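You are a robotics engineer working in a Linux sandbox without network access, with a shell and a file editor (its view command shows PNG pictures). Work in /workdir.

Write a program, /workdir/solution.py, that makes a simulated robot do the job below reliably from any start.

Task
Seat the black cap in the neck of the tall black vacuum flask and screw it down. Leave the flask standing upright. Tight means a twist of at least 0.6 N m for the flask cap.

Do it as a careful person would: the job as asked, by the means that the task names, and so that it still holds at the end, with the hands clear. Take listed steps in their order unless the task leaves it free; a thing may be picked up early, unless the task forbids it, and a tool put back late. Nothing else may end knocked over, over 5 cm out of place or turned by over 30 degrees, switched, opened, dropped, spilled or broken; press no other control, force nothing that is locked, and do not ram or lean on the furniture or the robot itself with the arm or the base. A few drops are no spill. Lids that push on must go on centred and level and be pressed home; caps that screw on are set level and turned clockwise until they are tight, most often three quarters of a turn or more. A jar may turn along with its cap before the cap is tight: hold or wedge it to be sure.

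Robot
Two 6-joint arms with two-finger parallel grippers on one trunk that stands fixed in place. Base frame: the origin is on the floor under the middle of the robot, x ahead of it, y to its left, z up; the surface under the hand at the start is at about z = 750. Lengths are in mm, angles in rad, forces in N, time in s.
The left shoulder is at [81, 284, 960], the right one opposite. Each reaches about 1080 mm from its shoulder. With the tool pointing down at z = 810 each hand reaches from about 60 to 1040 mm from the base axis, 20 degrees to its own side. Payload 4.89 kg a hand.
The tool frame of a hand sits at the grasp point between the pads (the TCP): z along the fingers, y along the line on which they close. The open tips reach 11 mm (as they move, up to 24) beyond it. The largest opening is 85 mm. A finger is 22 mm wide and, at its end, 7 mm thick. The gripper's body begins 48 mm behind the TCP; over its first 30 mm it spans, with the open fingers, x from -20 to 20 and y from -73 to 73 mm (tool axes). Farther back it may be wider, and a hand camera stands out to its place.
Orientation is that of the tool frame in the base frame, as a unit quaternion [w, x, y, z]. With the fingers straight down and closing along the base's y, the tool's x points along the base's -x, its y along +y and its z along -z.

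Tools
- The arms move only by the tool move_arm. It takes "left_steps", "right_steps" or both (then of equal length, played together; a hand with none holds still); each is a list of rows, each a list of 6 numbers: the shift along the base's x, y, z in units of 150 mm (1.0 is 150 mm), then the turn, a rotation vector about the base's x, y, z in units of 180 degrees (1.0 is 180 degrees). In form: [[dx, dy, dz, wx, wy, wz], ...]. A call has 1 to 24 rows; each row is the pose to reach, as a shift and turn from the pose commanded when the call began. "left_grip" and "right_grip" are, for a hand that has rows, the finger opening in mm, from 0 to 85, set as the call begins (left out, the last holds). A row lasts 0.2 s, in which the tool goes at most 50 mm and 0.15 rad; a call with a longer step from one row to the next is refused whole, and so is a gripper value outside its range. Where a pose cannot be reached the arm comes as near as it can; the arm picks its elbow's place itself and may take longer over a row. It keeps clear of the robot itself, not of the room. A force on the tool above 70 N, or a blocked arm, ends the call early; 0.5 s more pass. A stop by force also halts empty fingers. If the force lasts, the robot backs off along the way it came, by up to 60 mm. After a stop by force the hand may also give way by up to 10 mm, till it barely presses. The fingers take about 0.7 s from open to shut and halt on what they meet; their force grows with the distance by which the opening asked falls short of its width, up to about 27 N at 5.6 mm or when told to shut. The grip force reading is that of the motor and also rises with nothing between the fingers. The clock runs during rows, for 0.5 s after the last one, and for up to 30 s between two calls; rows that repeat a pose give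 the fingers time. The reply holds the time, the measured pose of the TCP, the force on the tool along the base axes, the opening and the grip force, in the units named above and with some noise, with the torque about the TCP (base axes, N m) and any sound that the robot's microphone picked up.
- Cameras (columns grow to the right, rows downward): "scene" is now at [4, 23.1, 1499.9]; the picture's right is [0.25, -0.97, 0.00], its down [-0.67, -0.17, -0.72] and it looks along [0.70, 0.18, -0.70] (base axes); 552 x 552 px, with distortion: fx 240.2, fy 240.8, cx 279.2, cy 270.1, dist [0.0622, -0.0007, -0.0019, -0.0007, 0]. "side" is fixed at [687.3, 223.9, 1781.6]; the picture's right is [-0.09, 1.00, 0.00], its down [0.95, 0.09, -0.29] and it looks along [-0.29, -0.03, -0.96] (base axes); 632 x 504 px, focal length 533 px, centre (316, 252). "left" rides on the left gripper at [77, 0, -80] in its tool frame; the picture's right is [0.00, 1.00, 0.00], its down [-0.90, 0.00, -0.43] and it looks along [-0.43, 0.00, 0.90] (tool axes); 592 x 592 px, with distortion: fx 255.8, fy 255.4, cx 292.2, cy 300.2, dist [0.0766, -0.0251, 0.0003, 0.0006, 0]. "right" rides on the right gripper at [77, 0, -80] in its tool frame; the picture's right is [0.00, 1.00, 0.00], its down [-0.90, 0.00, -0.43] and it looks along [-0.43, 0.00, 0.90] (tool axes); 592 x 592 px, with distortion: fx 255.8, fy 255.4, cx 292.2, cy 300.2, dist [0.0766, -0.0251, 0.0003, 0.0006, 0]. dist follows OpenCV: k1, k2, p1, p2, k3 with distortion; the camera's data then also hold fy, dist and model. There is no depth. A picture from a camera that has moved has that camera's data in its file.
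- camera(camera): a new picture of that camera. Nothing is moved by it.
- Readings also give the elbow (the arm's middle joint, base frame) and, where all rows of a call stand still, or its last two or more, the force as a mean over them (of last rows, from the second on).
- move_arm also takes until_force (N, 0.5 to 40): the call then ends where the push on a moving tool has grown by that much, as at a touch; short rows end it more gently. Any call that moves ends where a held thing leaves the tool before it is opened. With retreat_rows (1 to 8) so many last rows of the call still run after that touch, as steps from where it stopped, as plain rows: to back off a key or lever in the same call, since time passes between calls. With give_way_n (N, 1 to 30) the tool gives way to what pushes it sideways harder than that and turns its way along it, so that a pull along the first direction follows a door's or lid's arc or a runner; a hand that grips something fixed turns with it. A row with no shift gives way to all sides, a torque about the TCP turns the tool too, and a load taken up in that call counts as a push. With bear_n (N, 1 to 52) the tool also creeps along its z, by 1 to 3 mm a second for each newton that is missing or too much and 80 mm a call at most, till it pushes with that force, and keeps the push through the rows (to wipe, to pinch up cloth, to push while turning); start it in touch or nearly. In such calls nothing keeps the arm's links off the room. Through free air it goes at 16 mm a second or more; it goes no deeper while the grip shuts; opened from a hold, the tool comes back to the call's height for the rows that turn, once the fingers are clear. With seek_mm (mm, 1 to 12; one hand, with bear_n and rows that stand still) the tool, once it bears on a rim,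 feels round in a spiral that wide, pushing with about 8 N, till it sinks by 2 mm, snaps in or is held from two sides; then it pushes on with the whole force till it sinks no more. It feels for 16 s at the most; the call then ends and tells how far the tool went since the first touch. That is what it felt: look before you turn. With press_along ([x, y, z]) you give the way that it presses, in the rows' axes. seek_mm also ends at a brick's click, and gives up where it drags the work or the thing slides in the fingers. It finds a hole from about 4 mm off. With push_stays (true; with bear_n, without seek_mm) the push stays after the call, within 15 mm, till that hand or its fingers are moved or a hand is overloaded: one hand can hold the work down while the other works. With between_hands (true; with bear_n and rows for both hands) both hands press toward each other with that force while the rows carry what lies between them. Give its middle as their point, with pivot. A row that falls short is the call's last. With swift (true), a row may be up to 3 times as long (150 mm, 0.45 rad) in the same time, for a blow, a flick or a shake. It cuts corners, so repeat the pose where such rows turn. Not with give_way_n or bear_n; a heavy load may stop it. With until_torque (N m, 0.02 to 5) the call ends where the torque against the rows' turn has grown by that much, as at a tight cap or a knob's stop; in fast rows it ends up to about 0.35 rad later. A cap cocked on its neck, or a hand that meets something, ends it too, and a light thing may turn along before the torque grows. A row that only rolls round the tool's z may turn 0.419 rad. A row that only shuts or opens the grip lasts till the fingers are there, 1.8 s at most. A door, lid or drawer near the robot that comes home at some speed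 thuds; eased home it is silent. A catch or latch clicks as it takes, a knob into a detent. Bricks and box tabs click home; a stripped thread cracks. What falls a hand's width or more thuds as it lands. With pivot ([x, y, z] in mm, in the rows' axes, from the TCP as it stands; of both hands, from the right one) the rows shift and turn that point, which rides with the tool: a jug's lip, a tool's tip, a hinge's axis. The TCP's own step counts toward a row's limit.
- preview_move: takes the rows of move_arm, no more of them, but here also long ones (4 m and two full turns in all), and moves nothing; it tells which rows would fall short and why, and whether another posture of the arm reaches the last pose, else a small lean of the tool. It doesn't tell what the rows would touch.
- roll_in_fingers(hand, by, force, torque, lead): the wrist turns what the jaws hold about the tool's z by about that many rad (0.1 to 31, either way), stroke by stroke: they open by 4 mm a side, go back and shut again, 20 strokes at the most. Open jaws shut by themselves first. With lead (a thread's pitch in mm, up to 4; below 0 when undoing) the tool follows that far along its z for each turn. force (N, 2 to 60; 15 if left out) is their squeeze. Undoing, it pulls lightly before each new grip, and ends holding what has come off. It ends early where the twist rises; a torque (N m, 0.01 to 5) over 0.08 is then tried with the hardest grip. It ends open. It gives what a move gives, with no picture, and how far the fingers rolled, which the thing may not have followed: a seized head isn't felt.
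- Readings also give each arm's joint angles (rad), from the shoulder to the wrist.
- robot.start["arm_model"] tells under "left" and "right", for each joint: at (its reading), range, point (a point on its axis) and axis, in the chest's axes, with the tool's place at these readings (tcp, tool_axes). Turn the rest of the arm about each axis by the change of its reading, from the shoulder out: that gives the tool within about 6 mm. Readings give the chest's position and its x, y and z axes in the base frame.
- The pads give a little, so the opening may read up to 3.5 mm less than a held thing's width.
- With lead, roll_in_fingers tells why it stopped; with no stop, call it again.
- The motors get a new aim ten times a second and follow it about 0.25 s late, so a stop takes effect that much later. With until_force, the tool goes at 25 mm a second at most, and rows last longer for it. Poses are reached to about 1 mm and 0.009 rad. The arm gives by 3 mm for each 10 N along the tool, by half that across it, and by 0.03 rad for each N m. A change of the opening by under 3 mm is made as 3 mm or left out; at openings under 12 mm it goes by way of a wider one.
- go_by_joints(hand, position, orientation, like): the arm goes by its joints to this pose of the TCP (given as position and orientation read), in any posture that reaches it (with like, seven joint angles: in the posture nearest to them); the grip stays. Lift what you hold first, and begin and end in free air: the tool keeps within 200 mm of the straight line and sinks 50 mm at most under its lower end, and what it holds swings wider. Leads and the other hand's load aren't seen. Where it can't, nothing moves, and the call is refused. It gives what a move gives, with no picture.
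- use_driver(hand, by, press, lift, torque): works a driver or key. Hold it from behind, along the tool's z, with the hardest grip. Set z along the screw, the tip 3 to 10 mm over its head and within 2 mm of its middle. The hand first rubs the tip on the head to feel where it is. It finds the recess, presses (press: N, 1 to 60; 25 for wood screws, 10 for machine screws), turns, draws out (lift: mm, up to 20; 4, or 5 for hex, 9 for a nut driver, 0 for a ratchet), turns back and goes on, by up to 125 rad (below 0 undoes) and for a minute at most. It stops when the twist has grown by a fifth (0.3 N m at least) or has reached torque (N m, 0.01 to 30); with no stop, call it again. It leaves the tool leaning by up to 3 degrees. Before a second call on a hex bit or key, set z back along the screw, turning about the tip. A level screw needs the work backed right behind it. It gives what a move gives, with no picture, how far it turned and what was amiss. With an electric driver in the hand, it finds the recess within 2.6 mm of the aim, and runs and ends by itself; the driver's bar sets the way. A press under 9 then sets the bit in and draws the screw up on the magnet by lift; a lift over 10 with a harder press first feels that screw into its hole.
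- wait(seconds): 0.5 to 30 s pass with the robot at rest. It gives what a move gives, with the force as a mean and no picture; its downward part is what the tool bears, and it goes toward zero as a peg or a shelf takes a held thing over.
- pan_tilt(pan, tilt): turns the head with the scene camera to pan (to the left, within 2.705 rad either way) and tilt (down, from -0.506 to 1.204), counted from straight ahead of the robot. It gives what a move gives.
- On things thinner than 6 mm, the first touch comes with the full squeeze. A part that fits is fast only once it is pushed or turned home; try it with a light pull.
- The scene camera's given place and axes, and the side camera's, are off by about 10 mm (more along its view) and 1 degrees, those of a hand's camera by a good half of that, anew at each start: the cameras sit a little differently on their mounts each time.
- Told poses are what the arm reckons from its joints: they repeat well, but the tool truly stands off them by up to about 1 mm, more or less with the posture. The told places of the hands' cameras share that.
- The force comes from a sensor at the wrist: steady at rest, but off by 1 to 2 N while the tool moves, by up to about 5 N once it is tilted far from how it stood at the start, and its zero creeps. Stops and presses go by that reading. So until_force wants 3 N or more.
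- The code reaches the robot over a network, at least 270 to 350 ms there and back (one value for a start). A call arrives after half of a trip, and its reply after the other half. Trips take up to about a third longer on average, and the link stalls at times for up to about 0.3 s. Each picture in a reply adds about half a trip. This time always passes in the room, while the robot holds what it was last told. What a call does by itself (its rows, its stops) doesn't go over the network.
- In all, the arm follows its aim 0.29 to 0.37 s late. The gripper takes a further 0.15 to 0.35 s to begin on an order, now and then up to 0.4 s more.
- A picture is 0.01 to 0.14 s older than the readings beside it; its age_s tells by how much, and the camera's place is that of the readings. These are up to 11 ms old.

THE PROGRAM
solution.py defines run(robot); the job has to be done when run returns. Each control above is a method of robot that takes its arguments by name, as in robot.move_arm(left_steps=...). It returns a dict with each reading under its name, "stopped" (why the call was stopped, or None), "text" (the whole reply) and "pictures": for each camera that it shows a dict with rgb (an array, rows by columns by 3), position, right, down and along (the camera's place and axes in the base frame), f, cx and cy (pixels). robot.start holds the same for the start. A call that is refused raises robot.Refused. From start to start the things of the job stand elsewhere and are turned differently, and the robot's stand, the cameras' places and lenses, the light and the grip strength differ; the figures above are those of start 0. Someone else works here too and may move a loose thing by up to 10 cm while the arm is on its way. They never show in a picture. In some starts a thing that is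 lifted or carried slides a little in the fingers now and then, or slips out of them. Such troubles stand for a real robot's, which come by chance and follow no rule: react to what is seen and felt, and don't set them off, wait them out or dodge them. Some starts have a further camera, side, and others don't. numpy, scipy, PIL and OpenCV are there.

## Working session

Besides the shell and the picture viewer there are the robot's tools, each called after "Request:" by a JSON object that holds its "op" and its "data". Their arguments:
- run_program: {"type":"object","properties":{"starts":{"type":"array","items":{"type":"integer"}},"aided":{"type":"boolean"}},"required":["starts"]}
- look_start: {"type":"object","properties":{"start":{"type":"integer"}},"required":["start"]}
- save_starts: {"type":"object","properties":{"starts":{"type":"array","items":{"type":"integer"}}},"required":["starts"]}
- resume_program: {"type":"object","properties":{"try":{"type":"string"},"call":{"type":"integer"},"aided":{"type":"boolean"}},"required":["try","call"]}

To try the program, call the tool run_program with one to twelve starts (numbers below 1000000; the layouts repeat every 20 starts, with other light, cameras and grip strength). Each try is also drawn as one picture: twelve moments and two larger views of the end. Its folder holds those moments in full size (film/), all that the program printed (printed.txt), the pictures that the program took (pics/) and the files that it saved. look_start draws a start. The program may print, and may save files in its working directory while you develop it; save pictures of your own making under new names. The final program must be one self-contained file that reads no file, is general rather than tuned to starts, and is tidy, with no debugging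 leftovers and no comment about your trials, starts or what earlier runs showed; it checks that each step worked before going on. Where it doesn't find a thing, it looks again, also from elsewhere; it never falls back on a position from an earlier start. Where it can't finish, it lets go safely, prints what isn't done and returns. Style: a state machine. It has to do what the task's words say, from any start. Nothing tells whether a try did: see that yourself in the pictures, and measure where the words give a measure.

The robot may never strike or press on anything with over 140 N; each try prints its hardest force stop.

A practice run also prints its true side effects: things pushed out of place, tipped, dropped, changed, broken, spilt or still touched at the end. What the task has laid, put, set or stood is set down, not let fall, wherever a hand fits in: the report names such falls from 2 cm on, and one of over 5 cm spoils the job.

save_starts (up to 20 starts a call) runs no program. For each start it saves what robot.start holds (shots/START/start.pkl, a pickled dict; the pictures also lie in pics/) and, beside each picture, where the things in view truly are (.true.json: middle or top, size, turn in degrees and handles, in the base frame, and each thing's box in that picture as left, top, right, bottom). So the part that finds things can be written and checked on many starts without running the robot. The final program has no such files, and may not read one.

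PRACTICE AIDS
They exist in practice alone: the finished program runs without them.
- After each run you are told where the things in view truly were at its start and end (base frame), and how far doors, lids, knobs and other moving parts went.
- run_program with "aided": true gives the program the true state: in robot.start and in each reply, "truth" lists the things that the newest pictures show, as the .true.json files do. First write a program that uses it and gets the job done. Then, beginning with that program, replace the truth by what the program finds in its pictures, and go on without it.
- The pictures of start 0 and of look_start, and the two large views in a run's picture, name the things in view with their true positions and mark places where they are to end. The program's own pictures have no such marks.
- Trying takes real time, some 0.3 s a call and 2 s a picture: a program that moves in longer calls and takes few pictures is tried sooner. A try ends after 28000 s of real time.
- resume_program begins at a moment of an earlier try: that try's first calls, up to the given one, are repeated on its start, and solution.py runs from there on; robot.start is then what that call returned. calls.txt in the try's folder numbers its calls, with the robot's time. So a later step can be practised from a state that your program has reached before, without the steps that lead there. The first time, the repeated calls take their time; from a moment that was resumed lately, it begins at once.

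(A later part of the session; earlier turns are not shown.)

View /workdir/runs/017_start84/film.png

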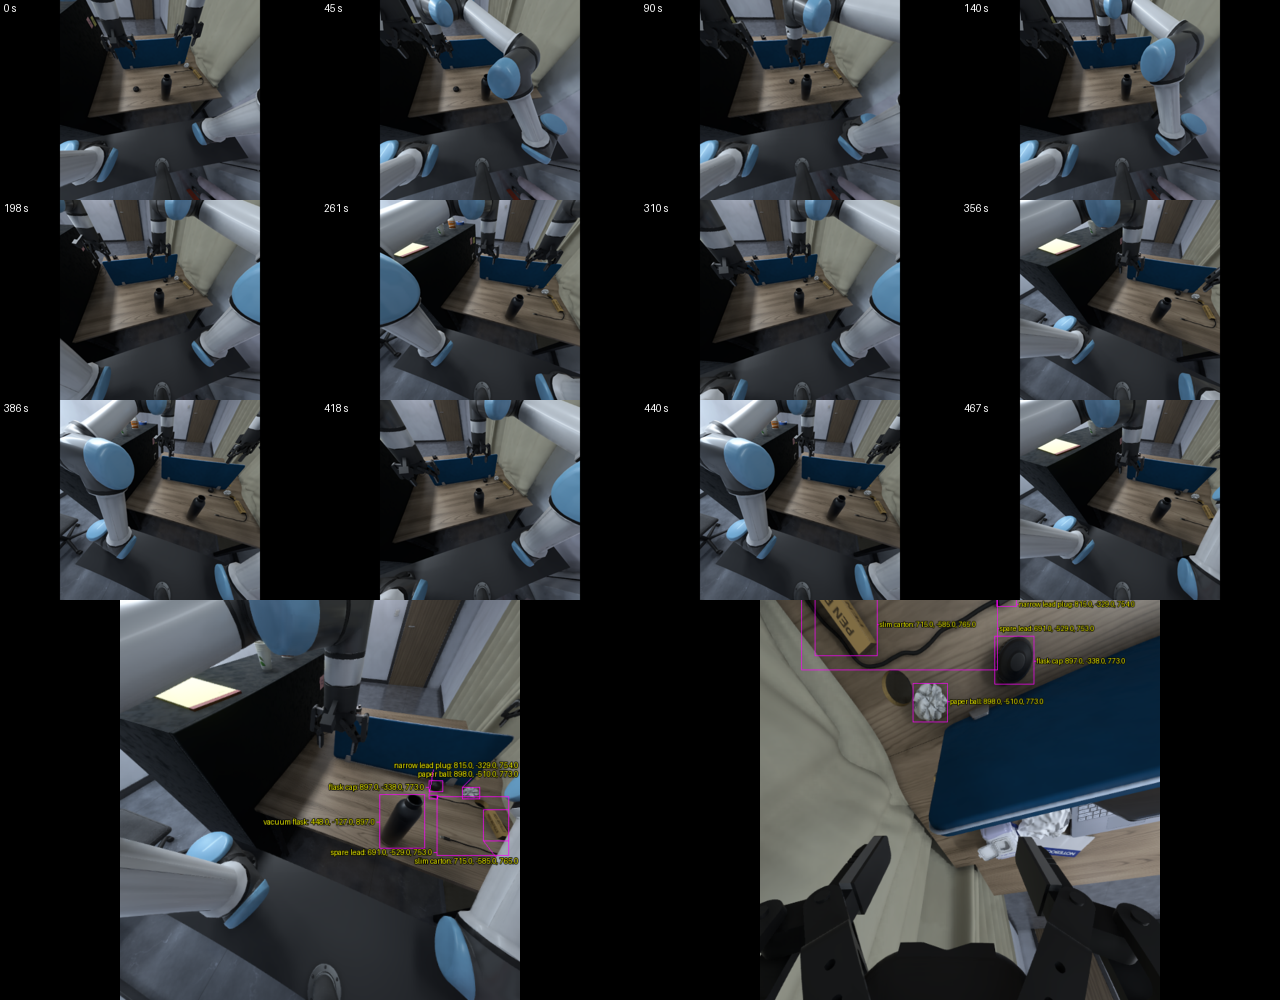

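```bash
cd /workdir && cat build.sh && wc -l src/*.py && cat src/00_head.py src/10_arm.py
```

```text
#!/bin/sh
# build.sh [dev files...]
cd /workdir; cat src/*.py "$@" > solution.py; python3 -c "import ast;ast.parse(open('/workdir/solution.py').read())"; wc -l solution.py
  116 src/00_head.py
  116 src/10_arm.py
  144 src/20_plan.py
  233 src/30_vision.py
  116 src/40_hand.py
  329 src/50_job.py
 1054 total
"""Screw the black cap onto the vacuum flask.

One hand fetches the cap, lowers it over the neck and turns it; the other hand
holds the flask down by its shoulder meanwhile. Lengths are in mm, angles in
rad, forces in N and twists in N m; places are in the base frame.
"""
from collections import Counter, namedtuple
from itertools import product

import cv2
import numpy as np
from numpy.linalg import norm
from scipy.ndimage import gaussian_filter, map_coordinates, maximum_filter
from scipy.optimize import least_squares
from scipy.spatial.distance import cdist
from scipy.spatial.transform import Rotation

DESK_Z = 750.0
UP = np.array([0.0, 0.0, 1.0])

# The two parts as outlines of revolution: (radius, height above their foot).
FLASK_OUTLINE = np.array([(44, 0), (44, 229), (40.7, 251), (31, 265), (26, 269), (26, 295)], float)
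CAP_OUTLINE = np.array([(31, 0), (31, 24.6), (25, 33.3), (12, 44.8)])
FLASK_HEIGHT = 295.0
MOUTH_RADIUS = 21.6
CAP_WIDTH = 62.0
CAP_MIDDLE = 23.0
RIM_Z = DESK_Z + FLASK_HEIGHT
SEAT_DEPTH = 17.5       # the cap sinks this far over the neck before the thread bears
THREAD_LEAD = 4.0

GRIP_HEIGHT = 26.0      # TCP above the held cap's lower edge
HOLD_ENTRY_Z = RIM_Z - 29.0     # the holding pads pass beside the flask's shoulder here
HOLD_Z = RIM_Z - 41.0           # and close on it here
LIFT = FLASK_HEIGHT + 50.0      # the cap is raised this far before it is carried
TRAVEL_Z = DESK_Z + GRIP_HEIGHT + LIFT
STANDBY = 120.0         # the holding hand waits this far from the flask's axis
MOUTH_VIEW = (50, 0, 75)        # in the tool frame: seen from near, past the held cap
OPEN = 85.0
TIGHT = 0.85            # the twist aimed at; the task asks for 0.6
TIGHT_ENOUGH = 0.7      # where the flask turns in the holding fingers before that
MAX_VISITS = 8          # of any one state

WORK_AREA = (740, -50), 460     # the middle and half the side of the square that is searched
LOOKOUTS = [(520, -150, 0.0), (520, 150, 0.0), (640, -250, 0.6), (640, 200, -0.6),
            (380, -250, 0.0), (380, 150, 0.0)]      # x, y and heading of a hand that searches
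# A turn of the wrist and the mouth's place in the tool frame, for each picture that measures a camera.
MOUNT_VIEWS = [(0, (70, 0, 170)), (0, (60, 70, 120)), (0, (60, -70, 120)), (1.2, MOUTH_VIEW),
               (-1.2, MOUTH_VIEW), (0, (120, 0, 90)), (0, (-10, 0, 80)), (0, MOUTH_VIEW)]

Pose = namedtuple("Pose", "p R")


class Trouble(Exception):
    """A step did not work; the text tells what was seen or felt."""


# ---------------------------------------------------------------- geometry

def unit(vectors):
    return vectors / norm(vectors, axis=-1, keepdims=True)


def spokes(axis, count):
    """Unit vectors all round an axis, or round each of many."""
    first = unit(np.cross(axis, [0.31, 0.95, 0.02]))[..., None, :]
    angles = np.linspace(0, 2 * np.pi, count, endpoint=False)[:, None]
    return np.cos(angles) * first + np.sin(angles) * np.cross(axis[..., None, :], first)


def turn(rotvec):
    return Rotation.from_rotvec(rotvec).as_matrix()


def rotvec_between(R0, R1):
    return Rotation.from_matrix(R1 @ R0.T).as_rotvec()


def tool_axes(yaw, lean=0.0):
    """Fingers down, then tipped by lean toward the heading yaw, closing level."""
    return turn(yaw * UP) @ turn([0, -lean, 0]) @ np.diag([-1.0, 1.0, -1.0])


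def wrap(angle, near):
    return near + (angle - near + np.pi) % (2 * np.pi) - np.pi


def at_height(place, z):
    return np.array([place[0], place[1], z], float)


def shifted(pose, by):
    return Pose(pose.p + by, pose.R)


def line(start, goal, step, angle_step=0.13):
    """The poses of a straight move, the start left out."""
    shift, spin = goal.p - start.p, rotvec_between(start.R, goal.R)
    count = max(1, int(np.ceil(max(norm(shift) / step, norm(spin) / angle_step))))
    return [Pose(start.p + shift * k, turn(spin * k) @ start.R)
            for k in np.arange(1, count + 1) / count]


def capsule(a, b, radius, count):
    """A row of balls (x, y, z, radius) from a to b."""
    k = np.linspace(0, 1, count)[:, None]
    return np.column_stack([a + k * (b - a), np.full(count, float(radius))])


def gap(balls, others):
    return (cdist(balls[:, :3], others[:, :3]) - balls[:, 3:] - others[:, 3]).min()


def flask_balls(place):
    rim = [(*at_height(place, RIM_Z - 10) + 15 * turn(k * np.pi / 3 * UP)[0], 16) for k in range(6)]
    return np.vstack([capsule(at_height(place, DESK_Z), at_height(place, RIM_Z - 58), 45, 12), rim])
class ArmModel:
    """Closed-form kinematics and a ball model of one arm, sized from arm_model."""

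    def __init__(self, name, model, chest):
        points, axes = np.array(model["point"]) + chest, np.array(model["axis"])
        across = axes[1]
        self.side = 1 if name == "left" else -1
        self.base = points[0]
        self.upper = norm(np.cross(points[3] - points[0], across))
        self.fore = norm(np.cross(points[4] - points[3], across))
        self.offset = abs((points[5] - points[0]) @ across)
        self.wrist = abs((points[6] - points[5]) @ axes[5])
        self.tool = abs((np.array(model["tcp"]) + chest - points[5]) @ axes[6])
        self.low, self.high = np.delete(np.array(model["range"]), 2, axis=0).T
        self.low = np.maximum(self.low + 0.08, [-9, -9, 0.3, -9, 0.4, -2.85])
        self.high = np.minimum(self.high - 0.08, [9, 9, 9, 9, np.pi - 0.4, 2.85])

    def joints(self, pose, strict=True):
        """Joint angles for a pose; None if it is out of comfortable reach."""
        x, z = pose.R[:, 0], pose.R[:, 2]
        d = pose.p - self.tool * z - self.base
        reach = max(np.hypot(d[0], d[1]), self.offset)
        heading = np.arctan2(d[1], d[0]) + self.side * np.arcsin(self.offset / reach)
        out = np.array([np.cos(heading), np.sin(heading), 0.0])
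        bend = np.arccos(np.clip(self.side * (z[0] * out[1] - z[1] * out[0]), -1, 1))
        pitch = np.arctan2(-z @ out, -z[2])
        w = np.cos(pitch) * out - np.sin(pitch) * UP
        r, h = d @ out - self.wrist * np.cos(pitch), d[2] + self.wrist * np.sin(pitch)
        cosine = (r * r + h * h - self.upper ** 2 - self.fore ** 2) / (2 * self.upper * self.fore)
        elbow = np.arccos(np.clip(cosine, -1, 1))
        lift = np.arctan2(r, h) - np.arctan2(self.fore * np.sin(elbow),
                                             self.upper + self.fore * np.cos(elbow))
        roll = -self.side * np.arctan2(w @ pose.R[:, 1], -w @ x)
        q = np.array([-self.side * heading, lift, elbow, lift + elbow - pitch, bend, roll])
        return None if strict and (np.any(q < self.low) or np.any(q > self.high)) else q

    def frames(self, q):
        """The inward direction, the elbow, the first wrist joint, the wrist's middle, the pose."""
        heading, pitch = -self.side * q[0], q[1] + q[2] - q[3]
        out = np.array([np.cos(heading), np.sin(heading), 0.0])
        inward = self.side * np.array([out[1], -out[0], 0.0])
        elbow = self.base + self.upper * (np.sin(q[1]) * out + np.cos(q[1]) * UP)
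        knuckle = elbow + self.fore * (np.sin(q[1] + q[2]) * out + np.cos(q[1] + q[2]) * UP)
        w = np.cos(pitch) * out - np.sin(pitch) * UP
        middle = knuckle + self.offset * inward + self.wrist * w
        z = np.cos(q[4]) * inward - np.sin(q[4]) * (np.cos(pitch) * UP + np.sin(pitch) * out)
        x = -np.cos(q[5]) * w + self.side * np.sin(q[5]) * np.cross(z, w)
        R = np.column_stack([x, np.cross(z, x), z])
        return inward, elbow, knuckle, middle, Pose(middle + self.tool * z, R)

    def pose(self, q):
        return self.frames(q)[-1]

    def parts(self, q):
        """Balls round the long links, round the wrist and round the hand with its camera."""
        inward, elbow, knuckle, middle, (p, R) = self.frames(q)
        x, y, z = R.T
        inner = self.offset * inward
        links = [capsule(self.base - 150 * UP, self.base, 62, 3),
                 capsule(self.base + inner, elbow + inner, 58, 8),
                 capsule(elbow + inner, elbow, 60, 3),
                 capsule(elbow + 7 * inward, knuckle + 7 * inward, 40, 12)]
        wrist = [capsule(knuckle - 13 * inward, knuckle + inner, 42, 6),
                 capsule(knuckle + inner, middle, 42, 4),
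                 capsule(middle - 20 * z, middle + 40 * z, 42, 3)]
        hand = [capsule(middle + 70 * z, p - 110 * z, 41, 4),
                capsule(p - 72 * z - 50 * y, p - 72 * z + 50 * y, 24, 5),
                capsule(p + 45 * x - 115 * z, p + 82 * x - 92 * z, 30, 2),
                capsule(p - 40 * z + 55 * y, p + 2 * z + 46 * y, 13, 3),
                capsule(p - 40 * z - 55 * y, p + 2 * z - 46 * y, 13, 3)]
        return np.vstack(links), np.vstack(wrist), np.vstack(hand)

    def balls(self, q, fingers=True):
        return np.vstack(self.parts(q))[:None if fingers else -6]


class Room(namedtuple("Room", "far left right obstacles")):
    """What an arm has to keep clear of: some balls, the desk, and whatever may
    stand behind or beside the stretch of desk on which the two parts were seen."""

    @staticmethod
    def around(cap, flask):
        (x0, y0), (x1, y1) = cap[:2], flask[:2]
        return Room(max(x0, x1) + 170, max(y0 + 340, y1 + 340, 425), min(y0 - 340, y1 - 340, -600),
                    np.zeros((1, 4)))

    def widened(self, place):
        """The room, given that a part stands free at this place."""
        return Room(max(self.far, place[0] + 110), max(self.left, place[1] + 110),
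                    min(self.right, place[1] - 110), self.obstacles)

    def plus(self, *balls):
        return self._replace(obstacles=np.vstack([self.obstacles, *balls]))

    def clearance(self, model, q):
        links, wrist, hand = model.parts(q)
        balls = np.vstack([links[3:], wrist, hand])
        x, y, z, r = balls.T
        behind = np.maximum(self.far - x, z - (DESK_Z + 330)) - r
        beside = np.maximum.reduce([np.minimum(self.left - y, y - self.right),
                                    z - (DESK_Z + 490), 250 - x]) - r
        above = np.where(r > 15, z - r - DESK_Z, np.inf)
        itself = min(gap(hand, links), gap(wrist, links[:11])) + 15
        return min(behind.min(), beside.min(), above.min(), itself, gap(balls, self.obstacles))

    def least_clearance(self, model, poses):
        """The least clearance over some poses; -inf if one is out of reach."""
        joints = [model.joints(pose) for pose in poses]
        if any(q is None for q in joints):
            return -np.inf
        return min(self.clearance(model, q) for q in joints)




OPEN_AIR = Room(250, 425, -600, np.zeros((1, 4)))       # high over the desk, whatever stands on it
```

```bash
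cd /workdir && cat src/20_plan.py src/40_hand.py
```

```text
# ---------------------------------------------------------------- planning

Roles = namedtuple("Roles", "turner holder lean")
Stance = namedtuple("Stance", "heading seat_yaw first_yaw last_yaw")


def bearing(model, place):
    """The heading of a tool that points down at a place, its wrist roll centred."""
    return -model.side * model.joints(Pose(at_height(place, RIM_Z), tool_axes(0)), False)[0]


def grasp_pose(cap, yaw, lean, rise=0.0):
    return Pose(at_height(cap, DESK_Z + GRIP_HEIGHT + rise), tool_axes(yaw, lean))


def neck_pose(flask, yaw, lean, rise=0.0):
    """The pose that holds the cap's lower edge so far above the flask's rim."""
    return Pose(at_height(flask, RIM_Z + GRIP_HEIGHT + rise), tool_axes(yaw, lean))


def hold_pose(flask, heading, back=0.0, z=HOLD_ENTRY_Z):
    R = tool_axes(heading, np.pi / 2)
    return Pose(at_height(flask, z) - back * R[:, 2], R)


def mouth_view(flask, R, seen_at=MOUTH_VIEW):
    """The pose with axes R that has the flask's mouth at a given place in the tool frame."""
    return Pose(at_height(flask, RIM_Z) - R @ np.array(seen_at, float), R)


def plan_grasp(model, room, cap, flask, lean):
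    """The yaw from which the cap is taken, with its clearance."""
    room, ahead = room.plus(flask_balls(flask)), bearing(model, cap)
    options = []
    for swing in np.radians(np.arange(-150, 151, 10)):
        poses = [grasp_pose(cap, ahead + swing, lean, rise) for rise in np.linspace(0, LIFT, 7)]
        free = room.least_clearance(model, poses)
        options.append((min(free, 45) - 3 * abs(swing), free, ahead + swing))
    _, free, yaw = max(options)
    return yaw, free


def longest_run(numbers):
    runs = np.split(np.array(numbers, int), np.flatnonzero(np.diff(numbers) > 1) + 1)
    return max(runs, key=len)


def plan_stance(turner, holder, room, flask, lean):
    """Where the holder stands and through which yaws the turner can work, or None."""
    yaws = bearing(turner, flask) + np.radians(np.arange(120, -121, -10))
    turning, looking = {}, set()
    for k, yaw in enumerate(yaws):
        poses = [neck_pose(flask, yaw, lean, rise) for rise in (-SEAT_DEPTH - 5, 30)]
        if room.least_clearance(turner, poses) > 15:
            turning[k] = turner.balls(turner.joints(poses[0]), fingers=False)
            if room.least_clearance(turner, [mouth_view(flask, poses[0].R)]) > 15:
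                looking.add(k)
    best, best_score = None, -np.inf
    for heading in bearing(holder, flask) + np.radians(np.arange(-110, 111, 10)):
        poses = [hold_pose(flask, heading, back) for back in (STANDBY, STANDBY / 2, 0)]
        poses.append(hold_pose(flask, heading, z=HOLD_ENTRY_Z - 25))
        free = room.least_clearance(holder, poses)
        if free < 15:
            continue
        joints = [holder.joints(pose) for pose in poses]
        holding = np.vstack([holder.balls(q, fingers=False) for q in joints])
        arc = longest_run([k for k, balls in turning.items() if gap(balls, holding) > 25])
        seats = [k for k in arc if k in looking]
        arm = np.vstack(holder.parts(joints[2])[:2])
        if len(arc) >= 6 and seats and gap(arm, flask_balls(flask)) > 25:
            score = min(free, 50) + 4 * min(len(arc), 19) + 20 * np.sin(joints[2][4])
            if score > best_score:
                best, best_score = Stance(heading, *yaws[[seats[0], arc[0], arc[-1]]]), score
    return best


def plan_roles(hands, room, cap, flask):
    """Which hand turns the cap, and by how much it has to lean to reach; or None."""
    for lean in np.radians([0, 14, 26]):
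        options = []
        for turner, holder in (hands, hands[::-1]):
            _, free = plan_grasp(turner.model, room, cap, flask, lean)
            stance = free > 8 and plan_stance(turner.model, holder.model, room, flask, lean)
            if stance:
                reach = max(norm(place[:2] - turner.model.base[:2]) for place in (cap, flask))
                arc = min(stance.first_yaw - stance.last_yaw, 2.0)
                options.append((min(free, 35) + 30 * arc - 0.1 * reach, Roles(turner, holder, lean)))
        if options:
            return max(options, key=lambda option: option[0])[1]
    return None


def plan_views(model, room, flask, wishes):
    """Reachable poses for views of the mouth, each wished as a turn and a place in the tool frame."""
    room, ahead = room.plus(flask_balls(flask)), bearing(model, flask)
    views = []
    for swing, seen_at in wishes:
        for lean, share in product(np.radians([0, 12, 24, 36]), (1.0, 0.7)):
            pose = mouth_view(flask, tool_axes(ahead, lean) @ turn(-swing * share * UP), seen_at)
            if pose.p[2] > RIM_Z + 45 and room.least_clearance(model, [pose]) > 20:
                views.append(pose)
                break
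    return views


def joint_path(model, waypoints):
    """Joint angles along straight legs in joint space, close enough together for rows."""
    path = []
    for a, b in zip(waypoints, waypoints[1:]):
        probes = [model.pose(a + (b - a) * k / 8) for k in range(9)]
        stride = max(max(norm(n.p - m.p) / 42, norm(rotvec_between(m.R, n.R)) / 0.125)
                     for m, n in zip(probes, probes[1:]))
        count = int(np.ceil(max(8 * stride, abs(b - a).max() / 0.2, 1)))
        path += [a + (b - a) * k / count for k in range(1, count + 1)]
    return path


def plan_route(model, room, start, goal):
    """A clear path between two postures, by way of a third if need be; or None."""
    need = min(30, room.clearance(model, start) - 3, room.clearance(model, goal) - 3)
    floor = min(model.pose(start).p[2], model.pose(goal).p[2]) - 12
    scatter = np.random.default_rng(0).normal(size=(600, 6)) * np.linspace(0.05, 0.9, 600)[:, None]
    detours = np.clip((start + goal) / 2 + scatter, model.low, model.high)
    for waypoints in [[start, goal]] + [[start, via, goal] for via in detours]:
        if room.clearance(model, waypoints[1]) >= need:
            path = joint_path(model, waypoints)
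            if all(model.pose(q).p[2] > floor and room.clearance(model, q) >= need for q in path):
                return path
    return None


def plan_parking(model, room, start, sweep):
    """A path to the nearest posture that is clear of the other arm's sweep, or None."""
    spots = product(range(300, 560, 60), range(120, 480, 70), range(1200, 1560, 80))
    postures = [model.joints(Pose(np.array([x, model.side * y, z], float), tool_axes(0)))
                for x, y, z in spots]
    for q in sorted((q for q in postures if q is not None), key=lambda q: norm(q - start)):
        if gap(model.balls(q), sweep) > 70 and room.clearance(model, q) > 40:
            path = plan_route(model, room, start, q)
            if path:
                return path
    return None


# ---------------------------------------------------------------- the robot

class Link:
    """The robot and its newest readings."""

    def __init__(self, robot):
        self.robot, self.reading = robot, robot.start

    def call(self, control, **arguments):
        try:
            self.reading = getattr(self.robot, control)(**arguments)
        except self.robot.Refused as refusal:
            raise Trouble(f"{control} was refused: {refusal}") from refusal
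        return self.reading["stopped"]

    def picture(self, name):
        return self.robot.camera(camera=name)["pictures"][name]


class Hand:
    """One arm with its gripper, wrist sensor and camera."""

    def __init__(self, link, name):
        self.link, self.name = link, name
        self.model = ArmModel(name, link.reading["arm_model"][name], link.reading["chest position"])
        self.camera_at = (link.picture(name)["position"] - self.pose.p) @ self.pose.R
        self.mount = None       # how the camera truly sits against its told place, once measured

    def read(self, what):
        return np.array(self.link.reading[f"{self.name}_{what}"], float)

    @property
    def pose(self):
        axes = Rotation.from_quat(np.roll(self.read("orientation"), -1)).as_matrix()
        return Pose(self.read("position"), axes)

    @property
    def joints(self):
        return np.delete(self.read("joint angles"), 2)

    @property
    def balls(self):
        return self.model.balls(self.joints)

    @property
    def width(self):
        return float(self.read("grip_width"))

    @property
    def yaw(self):
        """The heading of a tool whose fingers close level."""
        x, y, _ = self.pose.R[:, 1]
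        return np.arctan2(-x, y)

    @property
    def holds_cap(self):
        return abs(self.width - CAP_WIDTH) < 4 and self.read("grip_force") > 8

    def look(self):
        picture, (p, R) = self.link.picture(self.name), self.pose
        return View(dict(picture, position=p + R @ self.camera_at), self.mount)

    def load(self):
        """Force and torque on the tool, at rest."""
        self.link.call("wait", seconds=0.5)
        return self.read("contact_force"), self.read("wrist_torque")

    def follow(self, poses, grip=None, rest=1, **options):
        """Pass through the poses, then rest for some rows; the reason of a stop, or None."""
        origin, poses = self.pose, poses + poses[-1:] * rest
        if grip is not None:
            options[f"{self.name}_grip"] = grip
        for first in range(0, len(poses), 24):
            chunk = poses[first:first + 24]
            options[f"{self.name}_steps"] = [
                [*((p - origin.p) / 150).tolist(), *(rotvec_between(origin.R, R) / np.pi).tolist()]
                for p, R in chunk]
            stopped = self.link.call("move_arm", **options)
            if stopped:
                return stopped
            origin = chunk[-1]
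        return None

    def move(self, goal, step=42.0, **options):
        return self.follow(line(self.pose, goal, step), **options)

    def shift(self, by, step=42.0, **options):
        return self.move(shifted(self.pose, by), step, **options)

    def reach(self, goal, step=42.0, within=0.3):
        """A move through free air that is corrected until the reading agrees."""
        for _ in range(3):
            stopped = self.move(goal, step, rest=2)
            if stopped:
                raise Trouble(f"the {self.name} hand was stopped: {stopped}")
            if norm(self.pose.p - goal.p) < within:
                break
        if norm(self.pose.p - goal.p) > 3:
            raise Trouble(f"the {self.name} hand fell short of its goal")

    def creep(self, goal):
        """A slow move that should meet nothing."""
        if self.move(goal, step=20, until_force=7):
            raise Trouble(f"the {self.name} hand was stopped on its way")

    def traverse(self, path):
        stopped = self.follow([self.model.pose(q) for q in path], rest=2)
        if stopped:
            raise Trouble(f"the {self.name} hand was stopped: {stopped}")
        if norm(self.pose.p - self.model.pose(path[-1]).p) > 15:
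            raise Trouble(f"the {self.name} hand fell short of its goal")

    def grip(self, opening):
        self.follow([self.pose], grip=opening, rest=0)
```

```bash
cd /workdir && cat src/30_vision.py
```

```text
# ---------------------------------------------------------------- seeing

class View:
    """A picture's brightness with its camera's geometry."""

    def __init__(self, picture, mount=None):
        self.told = Pose(np.array(picture["position"], float),
                         np.column_stack([picture[axis] for axis in ("right", "down", "along")]))
        self.focus = np.array([picture["f"], picture.get("fy", picture["f"])])
        self.middle = np.array([picture["cx"], picture["cy"]])
        self.distortion = picture.get("dist", np.zeros(5))
        self.shade = np.sqrt(cv2.GaussianBlur(np.float32(picture["rgb"]), (0, 0), 0.7).max(axis=2) + 4)
        self.screened = np.zeros(self.shade.shape, np.uint8)
        self.remount(np.zeros(6) if mount is None else mount)

    def remount(self, mount):
        """Correct the told place by a shift (mm) and a turn (mrad) in the camera's axes."""
        self.place = self.told.p + self.told.R @ mount[:3]
        self.axes = self.told.R @ turn(mount[3:] / 1000)

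    def project(self, points):
        local = (points - self.place) @ self.axes
        depth = np.maximum(local[..., 2], 1.0)
        x, y = np.clip(local[..., 0] / depth, -1.6, 1.6), np.clip(local[..., 1] / depth, -1.6, 1.6)
        k1, k2, p1, p2, k3 = self.distortion
        r2 = np.minimum(x * x + y * y, 2.6)
        gain = 1 + r2 * (k1 + r2 * (k2 + r2 * k3))
        return self.middle + self.focus * np.stack(
            [x * gain + 2 * p1 * x * y + p2 * (r2 + 2 * x * x),
             y * gain + p1 * (r2 + 2 * y * y) + 2 * p2 * x * y], axis=-1)

    def sample(self, pixels):
        """The shade at some pixels; nan beyond the picture."""
        return map_coordinates(self.shade, [pixels[..., 1], pixels[..., 0]], order=1, cval=np.nan)

    def screen(self, balls):
        """Note what these balls hide."""
        for *centre, radius in balls:
            ray = centre - self.place
            if ray @ self.axes[:, 2] > 0 and norm(ray) > 1.5 * radius:
                rim = self.project(centre + radius * spokes(unit(ray), 12))
                cv2.fillConvexPoly(self.screened, np.int32(np.round(rim)), 1)

    def hides(self, points):
        pixels = self.project(points)
        return map_coordinates(self.screened, [pixels[..., 1], pixels[..., 0]], order=0, cval=1) > 0


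def find_edges(view, points, outward, reach):
    """Near each point of an outline, the pixel where the shade changes most, lighter outside first.

    Gives these pixels, the outline's normals in the picture and how clear each edge is.
    """
    pixels = view.project(points)
    normals = unit(view.project(points + 0.1 * outward) - pixels)
    steps = np.arange(-reach - 1, reach + 1.01, 0.25)
    shades = view.sample(pixels[:, None] + steps[:, None] * normals[:, None])
    rise, steps = np.nan_to_num(shades[:, 8:] - shades[:, :-8]), steps[4:-4]
    rise = np.maximum(rise, -0.5 * rise)
    peak = np.argmax(np.sqrt(rise) * np.exp(-0.5 * (steps / reach) ** 2), axis=1)
    height = rise[np.arange(len(peak)), peak]
    weights = np.maximum(rise - 0.7 * height[:, None], 0) * (abs(steps - steps[peak, None]) <= 1.5) + 1e-9
    offsets = weights @ steps / weights.sum(axis=1)
    return pixels + offsets[:, None] * normals, normals, np.clip(height / 1.5, 0, 1)


def fit_outline(views, outline, guess, reaches=(3, 2, 2), firmness=0.01):
    """Adjust the numbers of outline(numbers, view) till it lies on the edges in the views.

    Gives the numbers and, for each view, the share of the outline that found its edge.
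    """
    def misses(numbers):
        return [np.sum((view.project(outline(numbers, view)[0]) - pixels) * normals, axis=1)
                for view, (pixels, normals, _) in zip(views, edges)]

    def residuals(numbers):
        weighted = [clear * miss for miss, (_, _, clear) in zip(misses(numbers), edges)]
        return np.concatenate(weighted + [firmness * (numbers - guess)])

    numbers = guess = np.array(guess, float)
    for reach in reaches:
        edges = [find_edges(view, *outline(numbers, view), reach) for view in views]
        numbers = least_squares(residuals, numbers, loss="cauchy", f_scale=reach / 5, max_nfev=15).x
    return numbers, np.array([np.mean((abs(miss) < 1) & (clear > 0.3))
                              for miss, (_, _, clear) in zip(misses(numbers), edges)])


def grid(centre, span, step):
    """Places on the level of a centre, within span of it along x and y."""
    offsets = np.arange(-span, span + step / 2, step)
    return centre + np.array(list(product(offsets, offsets, [0.0])))


def contrast(view, inner, outer):
    """How much lighter the outer points are than their inner partners, from -1 to 1; nan if unseen."""
    return np.tanh(np.log(view.sample(view.project(outer)) / view.sample(view.project(inner))) / 0.25)


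def flask_signs(view, places):
    """For each place on the desk, part by part, whether a dark column of the flask's size shows."""
    heights = np.array([50, 95, 140, 185, 230, 280.0])
    radii = np.interp(heights, *FLASK_OUTLINE.T[::-1])[:, None]
    across = unit(np.cross(places - view.place, UP))[:, None]
    away = np.cross(UP, across)
    spine = places[:, None] + heights[:, None] * UP
    sides = np.minimum(*[contrast(view, spine + (radii - 12) * side, spine + (radii + 12) * side)
                         for side in (across, -across)])
    ends = spine[:, [0, -1]]
    beyond = ends + np.array([[-50], [25]]) * UP + np.array([[-62], [48]]) * away
    signs = np.hstack([sides, contrast(view, ends, beyond)])
    overhead = norm((places - view.place)[:, :2], axis=1, keepdims=True) < 130
    return np.where(overhead | view.hides(np.hstack([spine, ends])), np.nan, signs)


def cap_signs(view, places):
    """For each place on the desk, direction by direction, whether a dark blob of the cap's size shows."""
    centres = (places + CAP_MIDDLE * UP)[:, None]
    outward = spokes(unit(centres[:, 0] - view.place), 12)
    rays = contrast(view, centres + 20 * outward, centres + 40 * outward)
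    return np.where(view.hides(centres), np.nan, np.minimum(rays[:, :6], rays[:, 6:]))


def search(views, signs, centre, span):
    """The places on the desk that the views together speak for most, best first, with their scores."""
    places = grid(at_height(centre, DESK_Z), span, 8.0)
    side = int(np.sqrt(len(places)))
    total, seen = np.zeros((side, side)), np.full((side, side), 0.4)
    for view in views:
        evidence = signs(view, places).reshape(side, side, -1)
        share = gaussian_filter(np.isfinite(evidence).mean(axis=2), 1.5)
        ranked = np.sort(np.nan_to_num(evidence), axis=2)
        likeness = ranked @ np.linspace(2, 0, ranked.shape[2]) / ranked.shape[2]
        total += np.minimum(share, gaussian_filter(maximum_filter(likeness, 5), 1.5))
        seen += share
    scores = total / seen
    peaks = np.flatnonzero(scores == maximum_filter(scores, 15))
    return sorted(((scores.flat[k], places[k]) for k in peaks), key=lambda peak: -peak[0])


def pick_place(peaks, ruled_out, doubt):
    """The best of a search's places if it stands out, allowing for so much doubt; else None."""
    peaks = [(score, place) for score, place in peaks if all(norm(place - other) > 60 for other in ruled_out)]
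    (best, place), (second, _) = peaks[:2]
    return place if best > 0.5 - doubt and best - second > 0.2 - doubt else None


def mouth_outline(place):
    outward = spokes(UP, 72)
    return at_height(place, RIM_Z) + MOUTH_RADIUS * outward, outward


def find_mouth(view, near, span):
    """The middle of the flask's black mouth within span of a guess, or None."""
    def rays(centres, margin):
        outward = spokes(UP, 24)
        return np.nan_to_num(contrast(view, centres + (MOUTH_RADIUS - margin) * outward,
                                      centres + (MOUTH_RADIUS + margin) * outward))

    place = at_height(near, RIM_Z)
    for span, margin in ((span, 3.0), (4, 1.0)):
        places = grid(place, span, 0.7 * margin)
        place = places[np.argmax(rays(places[:, None], margin).mean(axis=1))]
    place = at_height(fit_outline([view], lambda trial, _: mouth_outline(trial), place[:2])[0], RIM_Z)
    return place if np.mean(rays(place, 3.0) > 0.5) > 0.75 else None


def fit_mount(views, mouths):
    """How a hand camera truly sits and where the mouth is, from views of it; None if they disagree."""
    def outline(numbers, view):
        view.remount(numbers[:6])
        return mouth_outline(numbers[6:])

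    def misses(numbers):
        return np.concatenate([view.project(outline(numbers, view)[0].mean(axis=0)) - pixel
                               for view, pixel in zip(views, pixels)] + [numbers[:6] / 30])

    pixels = [view.project(mouth) for view, mouth in zip(views, mouths)]
    guess = least_squares(misses, np.append(np.zeros(6), np.mean(mouths, axis=0)[:2])).x
    numbers, shares = fit_outline(views, outline, guess, firmness=0.1)
    return (numbers[:6], at_height(numbers[6:], RIM_Z)) if shares.min() > 0.55 else None


def cap_outline(foot, axis, view):
    """The cap's outline as a view sees it, with the outward directions."""
    outward = spokes(unit(foot + CAP_MIDDLE * axis - view.place), 72)
    for _ in range(3):
        along = outward @ axis
        across = outward - np.outer(along, axis)
        reaches = np.column_stack([norm(across, axis=1), along]) @ CAP_OUTLINE.T
        radii, heights = CAP_OUTLINE[np.argmax(reaches, axis=1)].T
        points = foot + radii[:, None] * unit(across) + np.outer(heights, axis)
        rays = unit(points - view.place)
        outward = unit(outward - np.sum(outward * rays, axis=1, keepdims=True) * rays)
    return points, outward


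def sharpness(view, points, outward, width):
    """How clear an edge lies under each of some outlines, from 0 to 1."""
    rise = view.sample(view.project(points + width * outward)) - view.sample(view.project(points - width * outward))
    return np.nan_to_num(np.tanh(np.maximum(rise, -0.5 * rise) / 1.5)).mean(axis=-1)


def find_held_cap(view, pose):
    """The middle of the lower edge of the upright cap between the fingers, or None."""
    def outline(foot, view):
        points, outward = cap_outline(foot, UP, view)
        return points[free], outward[free]

    foot, sideways = pose.p - GRIP_HEIGHT * UP, pose.R[:, 1]
    free = abs(cap_outline(foot, UP, view)[1] @ sideways) < 0.85
    shifts = np.outer(np.arange(-10, 10.1, 0.7), np.cross(UP, sideways))
    trials = []
    for rise, side in product(np.arange(-22, 9), (-1, 0, 1)):
        middle = foot + rise * UP + side * sideways
        points, outward = outline(middle, view)
        scores = sharpness(view, points + shifts[:, None], outward, 0.8)
        trials.append((scores.max(), middle + shifts[np.argmax(scores)]))
    foot, (share,) = fit_outline([view], outline, max(trials, key=lambda trial: trial[0])[1])
    return foot if share > 0.45 else None


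def find_standing_cap(view, near, span):
    """The middle of the lower edge of an upright cap on the level of a guess, or None."""
    foot = near
    for span, width in ((span, 3.0), (4, 1.2)):
        points, outward = cap_outline(foot, UP, view)
        shifts = grid(np.zeros(3), span, 0.7 * width)
        foot = foot + shifts[np.argmax(sharpness(view, points + shifts[:, None], outward, width))]
    place, (share,) = fit_outline([view], lambda trial, view: cap_outline(at_height(trial, near[2]), UP, view),
                                  foot[:2])
    return at_height(place, near[2]) if share > 0.45 else None
```

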